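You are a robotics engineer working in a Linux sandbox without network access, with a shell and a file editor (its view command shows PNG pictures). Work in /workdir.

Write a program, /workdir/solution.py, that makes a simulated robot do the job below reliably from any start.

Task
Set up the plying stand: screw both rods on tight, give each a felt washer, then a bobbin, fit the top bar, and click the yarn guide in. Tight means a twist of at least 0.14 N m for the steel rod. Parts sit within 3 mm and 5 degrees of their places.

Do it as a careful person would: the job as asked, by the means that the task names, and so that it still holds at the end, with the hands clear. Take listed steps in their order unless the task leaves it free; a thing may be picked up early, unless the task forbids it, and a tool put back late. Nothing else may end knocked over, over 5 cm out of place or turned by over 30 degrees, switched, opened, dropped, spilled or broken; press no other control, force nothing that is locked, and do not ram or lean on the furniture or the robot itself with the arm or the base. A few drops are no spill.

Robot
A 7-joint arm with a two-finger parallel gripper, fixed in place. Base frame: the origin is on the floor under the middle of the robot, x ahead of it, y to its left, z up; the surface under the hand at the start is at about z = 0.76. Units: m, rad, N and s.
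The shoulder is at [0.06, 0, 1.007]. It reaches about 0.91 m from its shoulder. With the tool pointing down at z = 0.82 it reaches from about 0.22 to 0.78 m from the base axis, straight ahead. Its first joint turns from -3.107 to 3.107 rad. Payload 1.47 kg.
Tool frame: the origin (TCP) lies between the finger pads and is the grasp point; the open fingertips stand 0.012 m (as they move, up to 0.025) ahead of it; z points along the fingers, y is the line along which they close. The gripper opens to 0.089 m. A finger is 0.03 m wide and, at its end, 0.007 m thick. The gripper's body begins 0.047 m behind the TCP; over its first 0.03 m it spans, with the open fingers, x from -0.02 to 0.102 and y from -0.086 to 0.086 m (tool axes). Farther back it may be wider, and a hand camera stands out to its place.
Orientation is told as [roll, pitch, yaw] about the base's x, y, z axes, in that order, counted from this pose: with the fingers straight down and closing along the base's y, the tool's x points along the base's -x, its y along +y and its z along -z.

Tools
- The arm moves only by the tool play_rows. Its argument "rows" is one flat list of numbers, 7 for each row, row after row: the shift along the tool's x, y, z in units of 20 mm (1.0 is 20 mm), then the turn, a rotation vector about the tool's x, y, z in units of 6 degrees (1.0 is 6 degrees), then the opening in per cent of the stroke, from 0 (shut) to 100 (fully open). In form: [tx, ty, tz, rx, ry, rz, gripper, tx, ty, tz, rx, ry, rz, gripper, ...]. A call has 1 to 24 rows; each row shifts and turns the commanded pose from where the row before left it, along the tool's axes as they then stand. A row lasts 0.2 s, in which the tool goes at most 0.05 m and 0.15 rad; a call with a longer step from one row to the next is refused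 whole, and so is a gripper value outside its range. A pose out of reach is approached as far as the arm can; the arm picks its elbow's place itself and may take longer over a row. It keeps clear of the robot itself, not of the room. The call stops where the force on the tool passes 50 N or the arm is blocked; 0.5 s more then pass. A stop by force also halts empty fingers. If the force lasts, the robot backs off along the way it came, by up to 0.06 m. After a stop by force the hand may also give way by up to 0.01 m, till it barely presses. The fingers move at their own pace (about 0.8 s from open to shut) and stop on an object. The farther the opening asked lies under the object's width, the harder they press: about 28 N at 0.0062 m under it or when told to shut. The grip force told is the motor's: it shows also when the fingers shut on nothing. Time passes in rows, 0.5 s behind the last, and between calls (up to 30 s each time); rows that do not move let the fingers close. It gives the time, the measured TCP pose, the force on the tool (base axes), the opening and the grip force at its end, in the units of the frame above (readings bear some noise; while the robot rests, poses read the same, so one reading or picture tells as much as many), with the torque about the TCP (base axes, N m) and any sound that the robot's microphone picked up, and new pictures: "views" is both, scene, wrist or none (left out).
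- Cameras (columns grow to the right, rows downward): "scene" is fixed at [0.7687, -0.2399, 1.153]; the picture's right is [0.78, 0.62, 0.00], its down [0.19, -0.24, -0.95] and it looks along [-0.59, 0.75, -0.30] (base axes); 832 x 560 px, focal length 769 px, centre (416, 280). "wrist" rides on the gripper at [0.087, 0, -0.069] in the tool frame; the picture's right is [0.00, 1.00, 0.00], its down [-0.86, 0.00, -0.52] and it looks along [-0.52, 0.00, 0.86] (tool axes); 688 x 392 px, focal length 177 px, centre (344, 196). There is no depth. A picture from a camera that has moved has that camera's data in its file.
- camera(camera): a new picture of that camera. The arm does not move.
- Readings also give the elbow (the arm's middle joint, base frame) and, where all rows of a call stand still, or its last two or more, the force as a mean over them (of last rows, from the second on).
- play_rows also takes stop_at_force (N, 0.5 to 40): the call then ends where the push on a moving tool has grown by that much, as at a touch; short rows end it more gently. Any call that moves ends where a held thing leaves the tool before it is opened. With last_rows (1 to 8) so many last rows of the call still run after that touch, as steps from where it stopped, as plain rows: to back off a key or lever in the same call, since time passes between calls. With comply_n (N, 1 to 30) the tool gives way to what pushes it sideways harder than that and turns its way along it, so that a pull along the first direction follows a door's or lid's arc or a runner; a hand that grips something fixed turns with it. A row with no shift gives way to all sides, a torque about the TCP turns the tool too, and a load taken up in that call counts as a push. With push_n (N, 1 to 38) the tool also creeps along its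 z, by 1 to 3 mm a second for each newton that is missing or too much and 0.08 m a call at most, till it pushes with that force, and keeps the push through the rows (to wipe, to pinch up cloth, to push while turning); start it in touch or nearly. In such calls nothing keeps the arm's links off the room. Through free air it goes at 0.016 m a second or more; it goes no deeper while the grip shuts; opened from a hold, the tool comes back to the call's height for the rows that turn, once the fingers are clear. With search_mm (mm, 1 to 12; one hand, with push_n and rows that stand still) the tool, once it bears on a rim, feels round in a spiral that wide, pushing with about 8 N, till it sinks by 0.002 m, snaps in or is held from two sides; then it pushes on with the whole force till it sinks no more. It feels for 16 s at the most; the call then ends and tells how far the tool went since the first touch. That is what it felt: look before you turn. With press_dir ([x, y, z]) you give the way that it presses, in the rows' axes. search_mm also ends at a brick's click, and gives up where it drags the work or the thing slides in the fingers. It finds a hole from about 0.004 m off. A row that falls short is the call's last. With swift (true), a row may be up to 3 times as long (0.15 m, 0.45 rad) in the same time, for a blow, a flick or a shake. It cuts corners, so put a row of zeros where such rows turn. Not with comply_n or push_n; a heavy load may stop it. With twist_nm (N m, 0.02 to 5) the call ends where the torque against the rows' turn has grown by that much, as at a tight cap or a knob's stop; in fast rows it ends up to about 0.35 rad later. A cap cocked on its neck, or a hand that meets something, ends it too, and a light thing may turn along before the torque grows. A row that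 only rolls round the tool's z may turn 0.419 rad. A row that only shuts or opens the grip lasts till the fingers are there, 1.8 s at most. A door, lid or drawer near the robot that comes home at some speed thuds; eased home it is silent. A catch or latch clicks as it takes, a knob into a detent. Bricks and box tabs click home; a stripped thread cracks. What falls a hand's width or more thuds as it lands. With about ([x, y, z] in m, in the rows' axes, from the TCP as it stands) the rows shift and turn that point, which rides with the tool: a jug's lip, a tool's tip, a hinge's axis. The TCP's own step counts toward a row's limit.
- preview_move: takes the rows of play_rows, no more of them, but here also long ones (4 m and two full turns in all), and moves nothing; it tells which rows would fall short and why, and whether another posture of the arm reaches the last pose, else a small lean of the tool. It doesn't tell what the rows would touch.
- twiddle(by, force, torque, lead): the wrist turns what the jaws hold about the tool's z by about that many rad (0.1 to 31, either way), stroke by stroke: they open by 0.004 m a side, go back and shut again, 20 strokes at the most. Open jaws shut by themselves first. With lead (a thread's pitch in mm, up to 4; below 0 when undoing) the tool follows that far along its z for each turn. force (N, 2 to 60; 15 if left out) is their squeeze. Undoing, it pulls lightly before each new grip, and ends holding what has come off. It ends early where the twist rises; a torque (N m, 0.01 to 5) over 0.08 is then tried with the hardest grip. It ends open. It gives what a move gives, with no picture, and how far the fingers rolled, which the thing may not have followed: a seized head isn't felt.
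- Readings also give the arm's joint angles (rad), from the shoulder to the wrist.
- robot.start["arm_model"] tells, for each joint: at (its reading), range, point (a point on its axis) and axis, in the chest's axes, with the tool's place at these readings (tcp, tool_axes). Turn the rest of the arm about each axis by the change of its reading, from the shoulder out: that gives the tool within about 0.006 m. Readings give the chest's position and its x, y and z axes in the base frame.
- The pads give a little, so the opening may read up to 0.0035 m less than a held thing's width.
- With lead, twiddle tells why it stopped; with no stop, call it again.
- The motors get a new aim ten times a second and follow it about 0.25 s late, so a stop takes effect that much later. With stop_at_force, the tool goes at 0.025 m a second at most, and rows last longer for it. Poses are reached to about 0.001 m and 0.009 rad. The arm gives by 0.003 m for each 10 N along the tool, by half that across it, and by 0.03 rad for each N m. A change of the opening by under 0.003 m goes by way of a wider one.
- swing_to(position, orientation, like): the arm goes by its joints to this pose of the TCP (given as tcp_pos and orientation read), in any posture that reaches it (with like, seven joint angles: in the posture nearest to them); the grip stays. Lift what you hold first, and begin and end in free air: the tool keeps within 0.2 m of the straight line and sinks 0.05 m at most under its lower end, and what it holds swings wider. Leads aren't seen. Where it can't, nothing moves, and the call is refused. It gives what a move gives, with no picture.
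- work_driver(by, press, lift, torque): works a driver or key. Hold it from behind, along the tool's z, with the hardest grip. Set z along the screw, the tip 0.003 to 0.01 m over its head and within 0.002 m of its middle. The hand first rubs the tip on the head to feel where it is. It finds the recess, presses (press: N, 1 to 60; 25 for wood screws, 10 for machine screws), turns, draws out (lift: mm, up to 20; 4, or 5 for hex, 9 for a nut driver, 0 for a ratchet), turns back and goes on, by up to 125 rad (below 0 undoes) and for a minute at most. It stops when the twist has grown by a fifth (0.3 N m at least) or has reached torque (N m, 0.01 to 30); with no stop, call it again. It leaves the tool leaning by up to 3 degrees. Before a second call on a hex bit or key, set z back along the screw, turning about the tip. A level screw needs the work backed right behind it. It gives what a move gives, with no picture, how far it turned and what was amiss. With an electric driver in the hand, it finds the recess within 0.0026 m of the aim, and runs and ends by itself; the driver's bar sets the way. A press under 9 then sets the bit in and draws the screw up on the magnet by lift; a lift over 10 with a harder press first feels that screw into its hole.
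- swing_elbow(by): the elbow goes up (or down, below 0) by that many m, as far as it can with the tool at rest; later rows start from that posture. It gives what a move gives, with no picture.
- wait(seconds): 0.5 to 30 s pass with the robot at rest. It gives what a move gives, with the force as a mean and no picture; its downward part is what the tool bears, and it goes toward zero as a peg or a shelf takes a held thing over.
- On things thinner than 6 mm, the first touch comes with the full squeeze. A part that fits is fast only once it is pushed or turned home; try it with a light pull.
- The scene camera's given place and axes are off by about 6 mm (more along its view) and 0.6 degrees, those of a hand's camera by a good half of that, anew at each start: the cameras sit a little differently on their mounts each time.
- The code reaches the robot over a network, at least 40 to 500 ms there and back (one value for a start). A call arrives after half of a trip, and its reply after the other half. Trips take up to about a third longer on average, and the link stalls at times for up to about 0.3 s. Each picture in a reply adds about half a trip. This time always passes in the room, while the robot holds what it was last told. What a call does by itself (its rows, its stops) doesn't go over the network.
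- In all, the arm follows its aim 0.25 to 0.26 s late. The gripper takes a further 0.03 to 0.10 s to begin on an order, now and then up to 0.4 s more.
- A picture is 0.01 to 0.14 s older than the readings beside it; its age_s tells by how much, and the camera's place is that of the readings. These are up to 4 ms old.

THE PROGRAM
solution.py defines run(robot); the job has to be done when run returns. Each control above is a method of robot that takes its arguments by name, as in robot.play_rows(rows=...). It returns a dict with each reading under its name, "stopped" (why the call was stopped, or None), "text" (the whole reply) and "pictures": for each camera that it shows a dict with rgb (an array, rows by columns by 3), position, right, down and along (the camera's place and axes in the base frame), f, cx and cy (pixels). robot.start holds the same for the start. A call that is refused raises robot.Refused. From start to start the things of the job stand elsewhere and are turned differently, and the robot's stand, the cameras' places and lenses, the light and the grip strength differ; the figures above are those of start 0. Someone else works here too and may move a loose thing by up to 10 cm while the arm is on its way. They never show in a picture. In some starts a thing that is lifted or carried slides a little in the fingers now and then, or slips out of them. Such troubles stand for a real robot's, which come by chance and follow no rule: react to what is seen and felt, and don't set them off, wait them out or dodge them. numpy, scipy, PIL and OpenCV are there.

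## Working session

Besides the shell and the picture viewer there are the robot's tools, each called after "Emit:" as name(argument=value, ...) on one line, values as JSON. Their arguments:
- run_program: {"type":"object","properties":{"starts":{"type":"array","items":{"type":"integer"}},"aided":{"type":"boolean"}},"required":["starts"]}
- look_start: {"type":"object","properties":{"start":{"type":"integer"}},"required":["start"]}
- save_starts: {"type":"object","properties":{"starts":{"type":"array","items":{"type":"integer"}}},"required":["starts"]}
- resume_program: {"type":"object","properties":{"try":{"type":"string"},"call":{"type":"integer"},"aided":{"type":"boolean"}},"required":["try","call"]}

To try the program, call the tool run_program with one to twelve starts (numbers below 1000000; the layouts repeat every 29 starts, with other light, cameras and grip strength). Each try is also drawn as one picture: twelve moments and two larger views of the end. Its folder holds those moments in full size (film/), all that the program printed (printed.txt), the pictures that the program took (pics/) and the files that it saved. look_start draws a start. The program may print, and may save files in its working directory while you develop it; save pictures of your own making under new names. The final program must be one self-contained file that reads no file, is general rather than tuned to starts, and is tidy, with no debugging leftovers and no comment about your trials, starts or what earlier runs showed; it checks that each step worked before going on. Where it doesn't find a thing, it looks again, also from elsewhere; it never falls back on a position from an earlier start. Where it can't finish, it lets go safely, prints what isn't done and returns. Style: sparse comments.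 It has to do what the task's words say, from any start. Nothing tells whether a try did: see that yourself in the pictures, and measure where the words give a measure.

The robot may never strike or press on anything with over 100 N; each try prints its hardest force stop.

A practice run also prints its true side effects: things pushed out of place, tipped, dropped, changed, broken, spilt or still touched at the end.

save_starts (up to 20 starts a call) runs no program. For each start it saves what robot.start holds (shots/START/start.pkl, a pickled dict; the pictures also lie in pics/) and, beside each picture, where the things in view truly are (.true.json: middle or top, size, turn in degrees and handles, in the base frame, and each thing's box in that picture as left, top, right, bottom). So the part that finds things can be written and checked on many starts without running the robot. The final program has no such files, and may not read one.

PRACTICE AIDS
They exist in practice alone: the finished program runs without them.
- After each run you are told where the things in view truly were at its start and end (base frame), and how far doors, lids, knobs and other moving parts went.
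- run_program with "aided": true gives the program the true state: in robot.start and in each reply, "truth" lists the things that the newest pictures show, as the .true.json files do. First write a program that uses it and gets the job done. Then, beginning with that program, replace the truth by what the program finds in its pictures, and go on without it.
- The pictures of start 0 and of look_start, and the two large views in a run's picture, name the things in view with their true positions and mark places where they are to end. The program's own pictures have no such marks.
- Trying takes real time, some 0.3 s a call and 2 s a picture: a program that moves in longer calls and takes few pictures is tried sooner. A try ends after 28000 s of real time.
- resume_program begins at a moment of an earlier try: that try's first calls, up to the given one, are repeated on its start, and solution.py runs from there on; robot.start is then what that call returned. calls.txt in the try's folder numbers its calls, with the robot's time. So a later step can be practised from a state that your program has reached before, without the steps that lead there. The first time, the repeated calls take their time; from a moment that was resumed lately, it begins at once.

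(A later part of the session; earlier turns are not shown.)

```bash
cd /workdir; ls; ls dev runs v | head -120; cat dev/m1.py; cat dev/e6.py
```

```text
crop.py
dev
mont.py
pics
runs
shots
solution.py
start0
summ.py
summ.txt
v
dev:
e1.py
e2.py
e3.py
e4.py
e5.py
e6.py
last.sh
m0.py
m1.py
rect.py
sil.py
tile.py
truth.py

runs:
002_start1
004_start0
005_start0
006_start0
007_start0
008_start0
009_start0

v:
a.png
b.png
c16.png
c19.png
m0.jpg
m1.jpg
m2.jpg
import numpy as np, pickle, time
from scipy.spatial.transform import Rotation as Rot
R0 = np.diag([-1.0, 1.0, -1.0]); UP = np.array([0, 0, 1.0]); D = np.radians
def rot_of(o): return Rot.from_euler('xyz', o).as_matrix() @ R0
def rpy_of(R): return Rot.from_matrix(R @ R0).as_euler('xyz')
def tool(az, tilt=0.0):
    x = np.array([np.cos(az), np.sin(az), 0.0]); z = np.array([0, 0, -1.0])
    x, z = x*np.cos(tilt) + z*np.sin(tilt), z*np.cos(tilt) - x*np.sin(tilt)
    return np.column_stack([x, np.cross(z, x), z])
def thing(T, n): return [t for t in T if t['name'] == n]
def radial(p): return np.arctan2(p[1], p[0]-0.06)
class Arm:
    def __init__(s, robot):
        s.r = robot; s.log = []; s.take(robot.start); s.g = 100.0 if s.d['gripper_force'] < 3 else 0.0; s.cp, s.cR = s.p, s.R
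    def take(s, d, tag=None):
        s.d = d; s.p = np.array(d['tcp_pos'], float); s.R = rot_of(d['orientation']); s.log.append(d)
        if tag:
            known = ('time', 'tcp_pos', 'orientation', 'ft_', 'finger_gap', 'gripper_force', 'joint', 'elbow', 'chest')
            print(len(s.log)-1, tag, 't', d['time'], d['tcp_pos'], d['orientation'], 'F', d['ft_force'], d['ft_torque'], 'gap', d['finger_gap'], d['gripper_force'], 'q7', d['joint angles'][6], d['stopped'], [l for l in d['text'].split('\n') if not l.startswith(known)])
        return d
    def play(s, way, tag, views='none', **kw):
        rows = []; p, R = s.cp, s.cR
        for q, S in way:
            rows.append([*(R.T @ (q-p)/0.02), *(Rot.from_matrix(R.T @ S).as_rotvec()/D(6)), s.g]); p, R = q, S
        for i in range(0, len(rows), 24):
            d = s.take(s.r.play_rows(rows=[float(v) for r in rows[i:i+24] for v in r], views=views if i+24 >= len(rows) else 'none', **kw), tag)
            if d['stopped']: break
        s.cp, s.cR = (s.p, s.R) if d['stopped'] or set(kw) & {'push_n', 'comply_n'} else (p, R)
        return d
    def go(s, p, R=None, step=0.045, tag='go', n=1, **kw):
        p = np.asarray(p, float); R = s.cR if R is None else R
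        rv = Rot.from_matrix(s.cR.T @ R).as_rotvec()
        n = max(n, int(np.ceil(max(np.linalg.norm(p-s.cp)/step, np.linalg.norm(rv)/0.14))))
        return s.play([(s.cp+(p-s.cp)*i/n, s.cR @ Rot.from_rotvec(rv*i/n).as_matrix()) for i in range(1, n+1)], tag, **kw)
    def travel(s, p, az, tilt=0.0, **kw):
        w = lambda a: (a+np.pi) % (2*np.pi)-np.pi
        y = s.cR[:, 1]; a0 = np.arctan2(y[1], y[0])+np.pi/2; t0 = np.arcsin(-s.cR[2, 0])
        a0 = radial(s.cp)+w(a0-radial(s.cp)); a1 = radial(p)+w(az-radial(p)); p = np.asarray(p, float)
        n = int(np.ceil(max(np.linalg.norm(p-s.cp)/0.04, np.hypot(a1-a0, tilt-t0)/0.135, 1)))
        return s.play([(s.cp+(p-s.cp)*i/n, tool(a0+(a1-a0)*i/n, t0+(tilt-t0)*i/n)) for i in range(1, n+1)], 'travel', **kw)
    def fine(s, p, R, tol=0.0007):
        for i in range(4):
            e = p-s.p; r = Rot.from_matrix(R @ s.R.T).as_rotvec()
            if np.linalg.norm(e[:2]) < tol and np.linalg.norm(r) < 0.006: break
            s.go(s.cp+e*0.8, Rot.from_rotvec(r*0.8).as_matrix() @ s.cR, tag='fine')
    def grip(s, g, views='none'):
        s.g = float(g)
        return s.take(s.r.play_rows(rows=[0]*6+[s.g], views=views), 'grip')
    def call(s, name, **kw):
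        d = s.take(getattr(s.r, name)(**kw), name); s.cp, s.cR = s.p, s.R; return d
    def snap(s, cam='wrist'):
        d = s.r.camera(camera=cam); d['tcp_pos'] = s.d['tcp_pos']; d['orientation'] = s.d['orientation']; s.log.append(d); return d
    def save(s): pickle.dump(s.log, open('log.pkl', 'wb'))
    def tr(s, *names):
        for t in s.log[-1]['truth']:
            if t['name'].split()[-1] in names: print('      ', t['name'], t['centre'], t['yaw'], t['tilt'], t['foot_top_z'])
def on(t, x, y, z):
    a = D(t['yaw']); return np.array([t['centre'][0]+x*np.cos(a)-y*np.sin(a), t['centre'][1]+x*np.sin(a)+y*np.cos(a), z])
def run(robot):
    a = Arm(robot)
    try:
        S = [np.array([0.3367, 0.3826, 0]), np.array([0.2592, 0.4465, 0])]
        def pose(P, az, t, g): return P-tool(az, t) @ np.array(g), tool(az, t)
        def pick(P, az, t, g, gap, name, H=1.03):
            a.g = gap; p, R = pose(np.array(P), az, t, g)
            a.go(np.r_[a.cp[:2], H]); a.travel(np.r_[p[:2], H], az, t)
            a.go(p+UP*0.03); a.snap(); a.go(p, step=0.005, stop_at_force=4); a.fine(p, R)
            a.grip(0, 'both'); a.tr(name)
            a.go(a.cp+UP*0.03, step=0.01); a.call('wait', seconds=1); a.go(np.r_[a.cp[:2], H], views='both'); a.tr(name)
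        def over(P, az, t, g, name, H=1.03):
            p, R = pose(np.array(P), az, t, g)
            a.go(np.r_[a.cp[:2], H]); a.travel(np.r_[p[:2], H], az, t); a.go(p); a.fine(p, R); a.snap(); a.snap('scene'); a.tr(name)
        t = D(40); g = [0.007, 0, 0.019]
        for k, (W, az, az2) in enumerate((([0.554, 0.313, 0.789], D(-62), D(-10)), ([0.522, 0.374, 0.789], D(118), D(140)))):
            pick(W, az, t, g, 58, 'washer')
            over(S[k]+UP*0.955, az2, t, g, 'washer')
            a.go(a.cp-UP*0.045, step=0.004, stop_at_force=3, views='both'); a.tr('washer')
            if k == 0:
                for i in range(4):
                    a.go(np.r_[a.cp[:2], max(a.cp[2]-0.03, 0.826)], step=0.005, stop_at_force=4, views='wrist'); a.tr('washer', 'base')
            else:
                a.go(np.r_[a.cp[:2], 0.826], step=0.005, stop_at_force=5, comply_n=1.5, views='both'); a.tr('washer', 'base')
            a.grip(58, 'both'); a.tr('washer', 'base')
        g = [0, 0, 0]
        for k, B in enumerate(([0.373, 0.239, 0.856], [0.486, 0.592, 0.856])):
            t = D(-15*k); az = radial(B)
            pick(B, az, t, g, 90, 'bobbin', H=1.08)
            az = D(50)
            over(S[k]+UP*(0.952+0.096), az, t, g, 'bobbin', H=1.08)
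            a.go(a.cp-UP*0.045, step=0.004, stop_at_force=3, views='both'); a.tr('bobbin')
            a.go(np.r_[a.cp[:2], 0.90], step=0.005, stop_at_force=6, views='both'); a.tr('bobbin', 'base')
            a.grip(80, 'both'); a.tr('bobbin', 'base')
        g = [0, 0, 0.021]
        pick([0.225, 0.605, 0.767], D(45), 0, g, 50, 'bar')
        over((S[0]+S[1])/2+UP*0.958, D(140.5), 0, g, 'bar')
        a.go(a.cp-UP*0.03, step=0.002, stop_at_force=4, views='both'); a.tr('bar')
        a.grip(50, 'both'); a.tr('bar', 'base')
        t = D(20); g = [0.003, 0, 0.012]
        pick([0.485, 0.315, 0.823], D(28), t, g, 45, 'guide', H=1.05)
        sock = (S[0]+S[1])/2+0.052*np.array([np.cos(D(50.5)), np.sin(D(50.5)), 0])
        over(sock+UP*(0.793+0.059), D(50.5), t, g, 'guide', H=1.05)
        for f in (3, 5, 5, 5, 5):
            a.go(a.cp-UP*0.022, step=0.002, stop_at_force=f, views='both'); a.tr('guide', 'base')
        a.go(a.cp+UP*0.01, step=0.001, stop_at_force=20, views='scene'); a.tr('guide', 'base')
        a.grip(45)
        a.go(np.r_[a.cp[:2], 1.05], views='both')
    finally:
        a.save()
```

```bash
cd /workdir; cat dev/tile.py dev/rect.py dev/truth.py dev/last.sh; cat shots/0/pics/000_scene.true.json | head -c 5000; ls runs/009*; ls runs/009*/pics | head -50
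```

```text
import sys,cv2,numpy as np
# tile.py out cols scale files...
out,cols,k=sys.argv[1],int(sys.argv[2]),float(sys.argv[3]); ims=[]
for f in sys.argv[4:]:
    box=None
    if '@' in f: f,b=f.split('@'); box=list(map(int,b.split(',')))
    im=cv2.imread(f)
    if box: im=im[box[1]:box[3],box[0]:box[2]]
    im=cv2.resize(im,None,fx=k,fy=k,interpolation=cv2.INTER_CUBIC if k>1 else cv2.INTER_AREA)
    cv2.putText(im,f.split('/')[-1][:-4],(4,16),0,0.5,(0,255,255),1); ims.append(im)
h=max(i.shape[0] for i in ims);w=max(i.shape[1] for i in ims)
ims=[cv2.copyMakeBorder(i,0,h-i.shape[0],0,w-i.shape[1],0) for i in ims]
while len(ims)%cols: ims.append(ims[0]*0)
cv2.imwrite(out,np.vstack([np.hstack(ims[i:i+cols]) for i in range(0,len(ims),cols)]))
import pickle,numpy as np,cv2,sys
sys.path.insert(0,'dev')
from m0 import *
def rect(c,ctr,yaw,z,w,h,k=4,grid=10):
    u,v=np.meshgrid((np.arange(int(w*k))/k-w/2)/1000,-(np.arange(int(h*k))/k-h/2)/1000)
    a=np.radians(yaw)
    P=np.dstack([ctr[0]+u*np.cos(a)-v*np.sin(a),ctr[1]+u*np.sin(a)+v*np.cos(a),u*0+z])
    Q=P-c['position']; zz=Q@c['along']
    im=cv2.remap(c['rgb'][:,:,::-1],(c['cx']-.5+c['f']*(Q@c['right'])/zz).astype('f4'),(c['cy']-.5+c['f']*(Q@c['down'])/zz).astype('f4'),cv2.INTER_CUBIC)
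    if grid:
        o=im.copy()
        for a in range(-200,201,grid):
            cv2.line(o,(int((a+w/2)*k),0),(int((a+w/2)*k),9999),(0,255,0) if a else (0,0,255),1)
            cv2.line(o,(0,int((a+h/2)*k)),(9999,int((a+h/2)*k)),(0,255,0) if a else (0,0,255),1)
        im=cv2.addWeighted(im,.7,o,.3,0)
    return im
if __name__=='__main__':
    L=pickle.load(open('runs/004_start0/log.pkl','rb'))
    C=[d['pictures']['wrist'] for d in L[1:] if 'wrist' in d['pictures']]
    A=[rect(C[i],[0.309,0.428],140,0.788,230,130) for i in (0,1,2,3)]
    B=[rect(C[0],[0.225,0.605],-135,0.774,230,130),rect(C[-3],[0.538,0.343],-62+90,0.778,230,130)]
    cv2.imwrite('v/a.png',np.vstack([np.hstack(A[:2]),np.hstack(A[2:]),np.hstack(B)]))
import json,numpy as np
def things(s):
    T={}
    for c in ('scene','wrist'):
        for t in json.load(open(f'/workdir/shots/{s}/pics/000_{c}.true.json'))['things']:
            T.setdefault((t['name'],tuple(t['centre'])),t)
    return list(T.values())
def get(T,n): return [t for t in T if t['name']==n]
if __name__=='__main__':
  for s in range(29):
    T=things(s); r=lambda p: round(float(np.hypot(p[0]-.06,p[1])),3)
    b=get(T,'plying stand base')[0]; a=np.radians(b['yaw']); R=np.array([[np.cos(a),-np.sin(a)],[np.sin(a),np.cos(a)]])
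    pts=[b['centre'][:2]+R@v for v in ([.05,.012],[-.05,.012],[0,-.04])]
    rad=np.degrees(np.arctan2(b['centre'][1],b['centre'][0]-.06))
    print(s,'studs',[r(p) for p in pts[:2]],'sock',r(pts[2]),'dir',int((b['yaw']-90-rad+180)%360-180),'rods',[r(t['centre']) for t in get(T,'steel rod')],'wash',[r(t['centre']) for t in get(T,'felt washer')],'bob',[r(t['centre']) for t in get(T,'plying bobbin')],'bar',r(get(T,'top bar')[0]['centre']))
#!/bin/bash
cd /workdir/runs; R=$(ls -d * | sort -n | tail -${1:-1} | head -1); echo /workdir/runs/$R
{"time_s": 0.0, "things": [{"name": "plying stand base", "centre": [0.309, 0.428, 0.779], "size": [0.2, 0.11, 0.038], "yaw": 140.0, "tilt": 0, "foot_top_z": [0.76, 0.798], "box": [394, 330, 530, 430]}, {"name": "felt washer", "centre": [0.522, 0.374, 0.789], "size": [0.038, 0.038, 0.006], "yaw": -62.0, "tilt": 0, "foot_top_z": [0.786, 0.792], "box": [586, 427, 627, 452]}, {"name": "plying bobbin", "centre": [0.373, 0.239, 0.81], "size": [0.058, 0.058, 0.1], "yaw": -178.0, "tilt": 0, "foot_top_z": [0.76, 0.86], "box": [362, 366, 426, 492]}, {"name": "felt washer", "centre": [0.554, 0.313, 0.789], "size": [0.038, 0.038, 0.006], "yaw": -62.0, "tilt": 0, "foot_top_z": [0.786, 0.792], "box": [588, 465, 634, 495]}, {"name": "plying bobbin", "centre": [0.486, 0.592, 0.81], "size": [0.058, 0.058, 0.1], "yaw": -112.0, "tilt": 0, "foot_top_z": [0.76, 0.86], "box": [630, 293, 687, 389]}, {"name": "top bar", "centre": [0.225, 0.605, 0.767], "size": [0.136, 0.022, 0.014], "yaw": -135.0, "tilt": 0, "foot_top_z": [0.76, 0.774], "box": [431, 313, 528, 332]}, {"name": "steel rod", "centre": [0.577, 0.398, 0.856], "size": [0.025, 0.025, 0.156], "yaw": -62.0, "tilt": 0, "foot_top_z": [0.778, 0.934], "box": [658, 300, 692, 465]}, {"name": "steel rod", "centre":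 [0.605, 0.345, 0.856], "size": [0.025, 0.025, 0.156], "yaw": -62.0, "tilt": 0, "foot_top_z": [0.778, 0.934], "box": [666, 325, 705, 502]}, {"name": "yarn guide", "centre": [0.485, 0.315, 0.81], "size": [0.021, 0.018, 0.092], "yaw": -62.0, "tilt": 0, "foot_top_z": [0.764, 0.856], "box": [531, 387, 554, 469]}, {"name": "parts board", "centre": [0.538, 0.343, 0.775], "size": [0.11, 0.17, 0.031], "yaw": -62.0, "tilt": 0, "foot_top_z": [0.76, 0.791], "box": [510, 433, 716, 531]}]}calls.txt
film
film.png
log.pkl
pics
printed.txt
solution.py
130_scene.json
130_scene.png
130_wrist.json
130_wrist.png
134_wrist.json
134_wrist.png
137_scene.json
137_scene.png
137_wrist.json
137_wrist.png
140_scene.json
140_scene.png
140_wrist.json
140_wrist.png
145_wrist.json
145_wrist.png
146_scene.json
146_scene.png
147_scene.json
147_scene.png
147_wrist.json
147_wrist.png
148_wrist.json
148_wrist.png
149_wrist.json
149_wrist.png
150_wrist.json
150_wrist.png
151_wrist.json
151_wrist.png
152_scene.json
152_scene.png
152_wrist.json
152_wrist.png
156_wrist.json
156_wrist.png
162_scene.json
162_scene.png
162_wrist.json
162_wrist.png
165_scene.json
165_scene.png
165_wrist.json
165_wrist.png
171_wrist.json
171_wrist.png
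172_scene.json
172_scene.png
173_scene.json
173_scene.png
```

```bash
cd /workdir; ls runs/009*/pics | grep png | tr '\n' ' '; P=runs/009_start0/pics; python3 dev/tile.py v/a.png 2 1.2 $P/134_wrist.png $P/137_wrist.png $P/140_wrist.png $P/145_wrist.png $P/147_wrist.png $P/150_wrist.png; cut -c1-220 runs/009*/printed.txt | sed -n 1,140p | grep -v "^       " | head -90
```

```text
130_scene.png 130_wrist.png 134_wrist.png 137_scene.png 137_wrist.png 140_scene.png 140_wrist.png 145_wrist.png 146_scene.png 147_scene.png 147_wrist.png 148_wrist.png 149_wrist.png 150_wrist.png 151_wrist.png 152_scene.png 152_wrist.png 156_wrist.png 162_scene.png 162_wrist.png 165_scene.png 165_wrist.png 171_wrist.png 172_scene.png 173_scene.png 173_wrist.png 175_scene.png 175_wrist.png 179_wrist.png 182_scene.png 182_wrist.png 185_scene.png 185_wrist.png 191_wrist.png 192_scene.png 193_scene.png 193_wrist.png 194_scene.png 194_wrist.png 195_scene.png 195_wrist.png 199_wrist.png 203_scene.png 203_wrist.png 206_scene.png 206_wrist.png 212_wrist.png 213_scene.png 214_scene.png 214_wrist.png 216_scene.png 216_wrist.png 220_wrist.png 222_scene.png 222_wrist.png 225_scene.png 225_wrist.png 232_wrist.png 233_scene.png 234_scene.png 234_wrist.png 235_scene.png 235_wrist.png 239_wrist.png 242_scene.png 242_wrist.png 245_scene.png 245_wrist.png 249_wrist.png 250_scene.png 251_scene.png 251_wrist.png 252_scene.png 252_wrist.png 253_scene.png 253_wrist.png 254_scene.png 254_wrist.png 255_scene.png 255_wrist.png 256_scene.png 258_scene.png 258_wrist.png 1 go t 436.5 [0.2613, 0.4474, 1.0308] [0.007, 0.002, 1.642] F [-0.4, -0.1, 0.5] [-0.02, 0.02, 0.0] gap 0.0511 0.0 q7 2.655 None []
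2 travel t 439.9 [0.5572, 0.3066, 1.0302] [-0.004, -0.695, 2.063] F [-1.0, 0.6, -0.4] [0.01, -0.02, 0.04] gap 0.0511 0.1 q7 1.246 None []
3 go t 441.7 [0.5551, 0.3077, 0.8371] [0.002, -0.698, 2.054] F [1.3, -0.2, -0.1] [-0.02, 0.02, 0.03] gap 0.0511 0.1 q7 0.988 None []
5 go t 445.1 [0.5573, 0.3054, 0.8083] [0.002, -0.696, 2.054] F [-1.3, 0.2, -0.1] [0.0, -0.04, 0.01] gap 0.0511 0.1 q7 0.942 None []
6 fine t 446.1 [0.5572, 0.307, 0.8079] [0.002, -0.696, 2.063] F [1.3, -0.5, 0.3] [0.0, 0.01, 0.03] gap 0.0511 0.0 q7 0.942 None []
7 grip t 448.0 [0.5572, 0.3069, 0.808] [0.002, -0.696, 2.063] F [0.0, 0.5, 1.1] [0.0, 0.04, 0.0] gap 0.0377 27.1 q7 0.942 None ['mean force: [-0.15, 0.0, -0.03]']
8 go t 450.1 [0.5577, 0.3064, 0.838] [0.002, -0.697, 2.061] F [-0.2, 0.2, 0.5] [0.0, -0.04, 0.03] gap 0.0377 27.7 q7 0.981 None []
9 wait t 451.9 [0.5574, 0.3067, 0.8378] [0.002, -0.696, 2.063] F [0.3, 0.3, 0.4] [0.02, -0.01, -0.03] gap 0.0377 27.7 q7 0.979 None ['mean force: [-0.08, 0.06, 0.03]']
10 go t 453.9 [0.5576, 0.3053, 1.0308] [-0.002, -0.702, 2.063] F [-0.1, 0.6, -0.5] [-0.06, -0.04, 0.01] gap 0.0377 27.9 q7 1.241 None []
11 go t 455.2 [0.5577, 0.3054, 1.0305] [0.0, -0.702, 2.063] F [1.2, 0.2, -0.3] [-0.01, 0.02, 0.0] gap 0.0377 27.8 q7 1.241 None ['mean force: [0.15, 0.25, 0.14]']
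12 travel t 457.4 [0.3433, 0.3797, 1.0307] [-0.006, -0.697, 2.967] F [-0.7, -0.3, 0.6] [0.04, -0.02, 0.03] gap 0.0377 27.7 q7 0.86 None []
13 go t 458.7 [0.3444, 0.3819, 0.9751] [-0.007, -0.698, 2.967] F [1.0, -0.6, 0.1] [-0.01, -0.03, 0.02] gap 0.0377 26.6 q7 0.803 None []
14 fine t 459.7 [0.3431, 0.381, 0.9733] [-0.005, -0.698, 2.967] F [0.3, -0.1, 0.8] [0.0, -0.03, -0.01] gap 0.0377 28.1 q7 0.801 None []
17 go t 463.2 [0.3428, 0.3808, 0.9449] [-0.007, -0.698, 2.967] F [1.6, 1.6, -1.3] [0.04, -0.04, -0.02] gap 0.0377 27.3 q7 0.773 stopped in row 9: the force on the tool changed by as much as was asked; the commanded pose 
18 go t 465.5 [0.3429, 0.3807, 0.9294] [-0.005, -0.698, 2.967] F [1.0, 1.2, -1.4] [0.0, -0.04, -0.03] gap 0.0377 27.6 q7 0.759 stopped in row 6: the force on the tool changed by as much as was asked; the commanded pose n
19 go t 467.8 [0.3427, 0.381, 0.899] [-0.006, -0.7, 2.967] F [0.4, 0.6, 0.2] [-0.01, 0.01, 0.01] gap 0.0377 27.7 q7 0.731 None []
20 go t 469.7 [0.3424, 0.3807, 0.8879] [-0.009, -0.696, 2.967] F [3.1, 4.2, -1.4] [0.06, -0.03, -0.04] gap 0.0377 27.1 q7 0.721 stopped in row 5: the force on the tool changed by as much as was asked; the commanded pose 
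21 go t 471.2 [0.3424, 0.3808, 0.8847] [-0.005, -0.698, 2.967] F [0.7, 1.7, -0.8] [0.0, -0.03, -0.02] gap 0.0377 27.8 q7 0.719 stopped in row 3: the force on the tool changed by as much as was asked; the commanded pose n
22 grip t 472.5 [0.3416, 0.3804, 0.8853] [-0.005, -0.698, 2.967] F [-0.3, 0.8, -0.1] [0.01, 0.02, 0.02] gap 0.0518 0.0 q7 0.717 None ['mean force: [0.11, 0.22, -0.08]']
23 go t 474.4 [0.3439, 0.3816, 1.0325] [0.0, -0.698, 2.967] F [0.6, 0.8, 0.5] [-0.03, -0.01, 0.02] gap 0.0518 0.1 q7 0.871 None []
24 travel t 476.5 [0.3934, 0.3791, 1.0295] [0.0, -0.702, -2.667] F [0.3, -0.3, -0.3] [0.0, 0.0, -0.02] gap 0.0518 0.2 q7 0.473 None ['out of reach, approached as far as the arm can: row 6 (row 6: the arm is stretched; sh
25 go t 479.2 [0.3909, 0.3788, 0.8377] [0.002, -0.702, -2.667] F [-0.3, 0.7, 0.8] [0.02, 0.05, -0.01] gap 0.0518 0.0 q7 0.386 None []
27 go t 482.0 [0.3928, 0.3785, 0.816] [0.0, -0.704, -2.667] F [0.6, 0.8, 1.8] [0.01, 0.01, 0.0] gap 0.0518 0.0 q7 0.377 stopped in row 7: the force on the tool changed by as much as was asked; the commanded pose now lies
28 fine t 484.8 [0.4936, 0.3796, 0.8104] [0.003, -0.7, -1.4] F [-0.8, 0.3, 0.0] [-0.02, 0.0, 0.0] gap 0.0518 0.0 q7 -0.602 None []
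29 fine t 486.1 [0.5134, 0.3815, 0.8086] [0.0, -0.702, -1.145] F [0.3, 1.1, 0.7] [-0.03, 0.01, 0.0] gap 0.0518 0.1 q7 -0.744 None []
30 fine t 487.2 [0.5174, 0.3799, 0.8079] [0.0, -0.703, -1.1] F [-1.1, -0.5, 0.1] [-0.01, 0.03, 0.03] gap 0.0518 0.0 q7 -0.766 None []
31 fine t 489.0 [0.519, 0.3803, 0.806] [-0.004, -0.695, -1.08] F [-0.8, 0.2, -0.4] [0.01, 0.01, -0.01] gap 0.0518 0.1 q7 -0.778 None []
32 grip t 490.6 [0.5194, 0.3798, 0.8061] [-0.004, -0.695, -1.08] F [0.7, -0.2, 0.1] [0.03, -0.04, -0.02] gap 0.0 16.6 q7 -0.778 None ['mean force: [-0.03, 0.13, 0.09]']
33 go t 492.5 [0.5199, 0.3798, 0.8365] [-0.004, -0.693, -1.08] F [0.3, 0.3, 0.1] [0.03, -0.03, 0.0] gap 0.0 16.9 q7 -0.812 None []
34 wait t 494.3 [0.5201, 0.3799, 0.8366] [-0.004, -0.695, -1.08] F [0.1, -0.4, 0.2] [0.01, 0.02, 0.0] gap 0.0 16.3 q7 -0.812 None ['mean force: [-0.05, -0.07, 0.0]']
35 go t 496.1 [0.5194, 0.3794, 1.0297] [-0.006, -0.691, -1.078] F [-0.2, 0.2, 0.5] [-0.04, -0.02, -0.03] gap 0.0 16.3 q7 -1.077 None []
36 go t 497.5 [0.5193, 0.3797, 1.0294] [-0.003, -0.695, -1.08] F [-0.8, 0.0, -0.7] [0.01, -0.03, -0.01] gap 0.0 16.2 q7 -1.075 None ['mean force: [0.19, 0.18, -0.02]']
37 travel t 499.7 [0.2519, 0.4481, 1.0309] [0.009, -0.703, -0.703] F [1.0, 0.2, 0.1] [-0.01, -0.02, 0.01] gap 0.0 16.4 q7 -0.843 None []
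38 go t 501.0 [0.2518, 0.4502, 0.9736] [0.007, -0.703, -0.703] F [-0.3, 0.9, 0.3] [0.0, 0.02, -0.01] gap 0.0 16.6 q7 -0.763 None []
39 fine t 502.0 [0.2534, 0.4499, 0.9734] [-0.005, -0.698, -0.695] F [-0.3, 0.2, 0.2] [0.02, -0.01, -0.02] gap 0.0 17.0 q7 -0.775 None []
40 fine t 503.0 [0.2542, 0.4508, 0.9742] [0.005, -0.7, -0.7] F [1.0, 0.1, 0.6] [-0.04, 0.0, 0.0] gap 0.0 16.7 q7 -0.771 None []
43 go t 505.4 [0.2547, 0.4518, 0.9724] [0.007, -0.7, -0.7] F [-1.7, 0.4, 0.8] [0.01, 0.05, 0.0] gap 0.0 16.7 q7 -0.768 stopped in row 3: the force on the tool changed by as much as was asked; the commanded pose now lies 
44 go t 506.9 [0.2545, 0.4525, 0.9716] [0.013, -0.7, -0.705] F [-0.8, -0.5, 0.7] [0.0, 0.01, 0.04] gap 0.0 16.5 q7 -0.763 stopped in row 2: the force on the tool changed by as much as was asked; the commanded pose now li
45 grip t 508.5 [0.2547, 0.4523, 0.9715] [0.013, -0.7, -0.705] F [0.3, 0.0, 0.8] [0.03, 0.04, -0.01] gap 0.0517 0.1 q7 -0.763 None ['mean force: [-0.24, -0.11, 0.1]']
46 go t 510.3 [0.2553, 0.4515, 1.0788] [0.012, -0.696, -0.705] F [0.4, -0.4, -0.6] [-0.04, -0.01, -0.02] gap 0.0797 0.0 q7 -0.915 None []
47 travel t 514.2 [0.3738, 0.2386, 1.0804] [-0.002, -0.002, -2.491] F [0.0, -0.1, -0.2] [-0.04, 0.01, -0.02] gap 0.0797 0.0 q7 -0.044 None []
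48 go t 516.0 [0.3753, 0.2389, 0.8877] [-0.002, -0.005, -2.489] F [-0.8, -0.3, 0.0] [-0.03, 0.0, -0.04] gap 0.0797 0.0 q7 -0.031 None []
50 go t 518.6 [0.3736, 0.2386, 0.8559] [-0.002, -0.003, -2.489] F [0.4, 0.0, -0.8] [-0.05, 0.02, -0.02] gap 0.0797 0.0 q7 -0.021 None []
51 fine t 519.7 [0.3732, 0.2393, 0.8564] [-0.002, -0.002, -2.489] F [0.1, 0.2, -0.2] [-0.01, -0.02, 0.01] gap 0.0797 0.0 q7 -0.019 None []
52 grip t 521.6 [0.3734, 0.2393, 0.8565] [0.0, -0.002, -2.489] F [-0.5, 0.2, -0.2] [-0.01, 0.02, -0.01] gap 0.0569 27.6 q7 -0.019 None ['mean force: [0.12, -0.09, 0.06]']
53 go t 523.5 [0.3719, 0.2397, 0.8863] [0.0, -0.002, -2.489] F [-0.5, 0.2, -0.9] [-0.03, 0.04, -0.01] gap 0.0569 27.8 q7 -0.026 None []
54 wait t 525.4 [0.3719, 0.2397, 0.8861] [0.0, -0.002, -2.489] F [0.5, -0.5, -1.4] [0.02, -0.01, -0.01] gap 0.0569 27.7 q7 -0.026 None ['mean force: [0.0, 0.08, -1.06]']
55 go t 527.3 [0.3729, 0.2393, 1.0798] [-0.002, -0.004, -2.489] F [-0.4, -0.6, -1.1] [0.01, -0.01, 0.02] gap 0.0569 27.8 q7 -0.047 None []
56 go t 528.7 [0.3729, 0.2393, 1.0799] [0.0, -0.002, -2.489] F [0.1, -0.6, -0.7] [0.03, 0.0, -0.02] gap 0.0569 28.0 q7 -0.047 None ['mean force: [0.0, -0.19, -1.02]']
57 travel t 530.4 [0.3365, 0.3824, 1.0806] [0.002, 0.005, -2.269] F [-0.8, 0.3, -1.6] [0.05, -0.02, 0.0] gap 0.0569 28.1 q7 0.065 None []
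58 go t 531.4 [0.3359, 0.3819, 1.0488] [0.002, 0.009, -2.269] F [-0.1, -0.1, -0.7] [0.04, 0.01, -0.02] gap 0.0564 27.6 q7 0.065 None []
59 fine t 532.4 [0.3376, 0.3818, 1.0477] [0.0, -0.005, -2.269] F [0.1, -0.6, -1.1] [0.0, -0.02, 0.0] gap 0.0564 28.0 q7 0.063 None []
60 fine t 533.6 [0.337, 0.3827, 1.0481] [0.0, -0.005, -2.269] F [-1.0, -0.5, -0.1] [-0.03, 0.03, 0.02] gap 0.0564 28.0 q7 0.066 None []
63 go t 537.8 [0.3371, 0.3831, 1.003] [0.002, 0.002, -2.269] F [0.7, -0.6, -0.4] [-0.04, 0.03, -0.02] gap 0.0564 27.7 q7 0.07 None []
64 go t 543.0 [0.3364, 0.3827, 0.9117] [0.002, 0.005, -2.269] F [1.2, 0.4, 0.0] [0.07, -0.02, 0.0] gap 0.0569 27.7 q7 0.099 stopped in row 21: the force on the tool changed by as much as was asked; the commanded pose now
65 grip t 544.7 [0.3365, 0.3828, 0.9117] [0.0, -0.004, -2.269] F [-0.2, -0.6, -0.1] [-0.03, 0.01, -0.01] gap 0.0709 0.0 q7 0.099 None ['mean force: [-0.01, 0.0, -0.14]']
66 go t 546.8 [0.3385, 0.3824, 1.0802] [0.0, -0.002, -2.269] F [-0.9, 0.3, 0.2] [0.01, 0.0, 0.06] gap 0.08 0.1 q7 0.065 None []
67 travel t 549.8 [0.4744, 0.5765, 1.0796] [0.0, 0.237, -2.203] F [0.4, -0.4, -0.3] [0.0, 0.02, 0.01] gap 0.08 0.1 q7 0.063 None ['out of reach, approached as far as the arm can: row 7 (row 7: the arm is stretched; short
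68 go t 552.5 [0.4711, 0.5743, 0.8866] [0.0, 0.237, -2.203] F [0.3, 0.6, -0.4] [0.03, 0.03, -0.04] gap 0.08 0.1 q7 0.143 None []
70 go t 555.4 [0.4731, 0.5737, 0.8548] [0.0, 0.237, -2.203] F [0.4, -0.6, 0.2] [0.03, 0.01, 0.01] gap 0.08 0.0 q7 0.148 None []
71 fine t 556.5 [0.484, 0.587, 0.8556] [-0.005, 0.257, -2.196] F [-0.1, 0.5, 0.2] [0.01, -0.02, 0.01] gap 0.08 0.1 q7 0.131 None []
72 fine t 557.6 [0.4858, 0.5917, 0.8557] [0.004, 0.262, -2.194] F [0.3, 0.1, -0.9] [0.01, 0.0, 0.03] gap 0.08 0.1 q7 0.136 None []
73 grip t 559.5 [0.4857, 0.5918, 0.8558] [0.002, 0.262, -2.196] F [-0.3, 0.0, -0.5] [0.0, -0.04, -0.04] gap 0.0568 27.2 q7 0.136 None ['mean force: [0.08, -0.32, 0.12]']
74 go t 561.5 [0.4859, 0.5929, 0.8863] [0.002, 0.26, -2.194] F [-0.7, 0.2, -1.5] [-0.03, 0.0, -0.01] gap 0.0568 27.5 q7 0.127 None []
75 wait t 563.3 [0.486, 0.5929, 0.8862] [0.002, 0.26, -2.194] F [-0.2, 0.2, -0.8] [0.05, -0.01, 0.01] gap 0.0568 27.5 q7 0.127 None ['mean force: [-0.01, 0.11, -1.12]']
76 go t 566.0 [0.4844, 0.5901, 1.0579] [0.002, 0.26, -2.194] F [-0.2, 0.0, -0.3] [-0.04, 0.0, 0.02] gap 0.0568 27.3 q7 0.035 None ['out of reach, approached as far as the arm can: row 5 (row 5: the arm is stretched; shor
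77 go t 567.4 [0.4845, 0.5901, 1.0584] [0.002, 0.262, -2.196] F [-0.4, 0.2, -0.5] [-0.01, 0.01, 0.06] gap 0.0568 27.4 q7 0.035 None ['mean force: [-0.19, 0.16, -0.46]']
78 travel t 570.0 [0.258, 0.4429, 1.0586] [-0.003, 0.267, -2.269] F [-0.1, -0.4, -1.3] [-0.02, 0.0, 0.02] gap 0.0568 27.8 q7 0.309 None []
79 go t 571.0 [0.2582, 0.4441, 1.0272] [-0.003, 0.267, -2.271] F [0.8, -0.3, -0.8] [0.0, -0.02, 0.0] gap 0.0568 27.0 q7 0.319 None []
80 fine t 572.2 [0.259, 0.4462, 1.0434] [0.004, 0.257, -2.267] F [-0.9, -0.1, -1.0] [0.03, 0.01, 0.04] gap 0.0568 27.8 q7 0.319 None []
81 fine t 573.2 [0.2591, 0.4459, 1.0468] [0.0, 0.264, -2.269] F [-0.5, 0.4, -1.4] [-0.02, 0.01, 0.05] gap 0.0568 27.8 q7 0.314 None []
84 go t 577.3 [0.2593, 0.4457, 1.0018] [0.0, 0.264, -2.267] F [-1.2, -0.7, -1.2] [-0.02, 0.02, -0.01] gap 0.0568 28.0 q7 0.33 None []
85 go t 582.9 [0.2588, 0.4454, 0.9011] [0.0, 0.265, -2.269] F [0.2, -0.1, 0.4] [-0.03, -0.07, 0.0] gap 0.0568 27.6 q7 0.408 stopped in row 22: the force on the tool changed by as much as was asked; the commanded pose now
86 grip t 584.1 [0.2589, 0.4454, 0.9011] [0.0, 0.264, -2.269] F [0.4, -0.7, 0.4] [0.0, -0.01, -0.02] gap 0.071 0.1 q7 0.407 None ['mean force: [-0.03, -0.14, -0.03]']
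87 go t 585.9 [0.2591, 0.4453, 1.0317] [-0.002, 0.265, -2.269] F [-0.3, 0.5, 0.1] [-0.01, 0.02, -0.02] gap 0.0448 0.1 q7 0.314 None []
```

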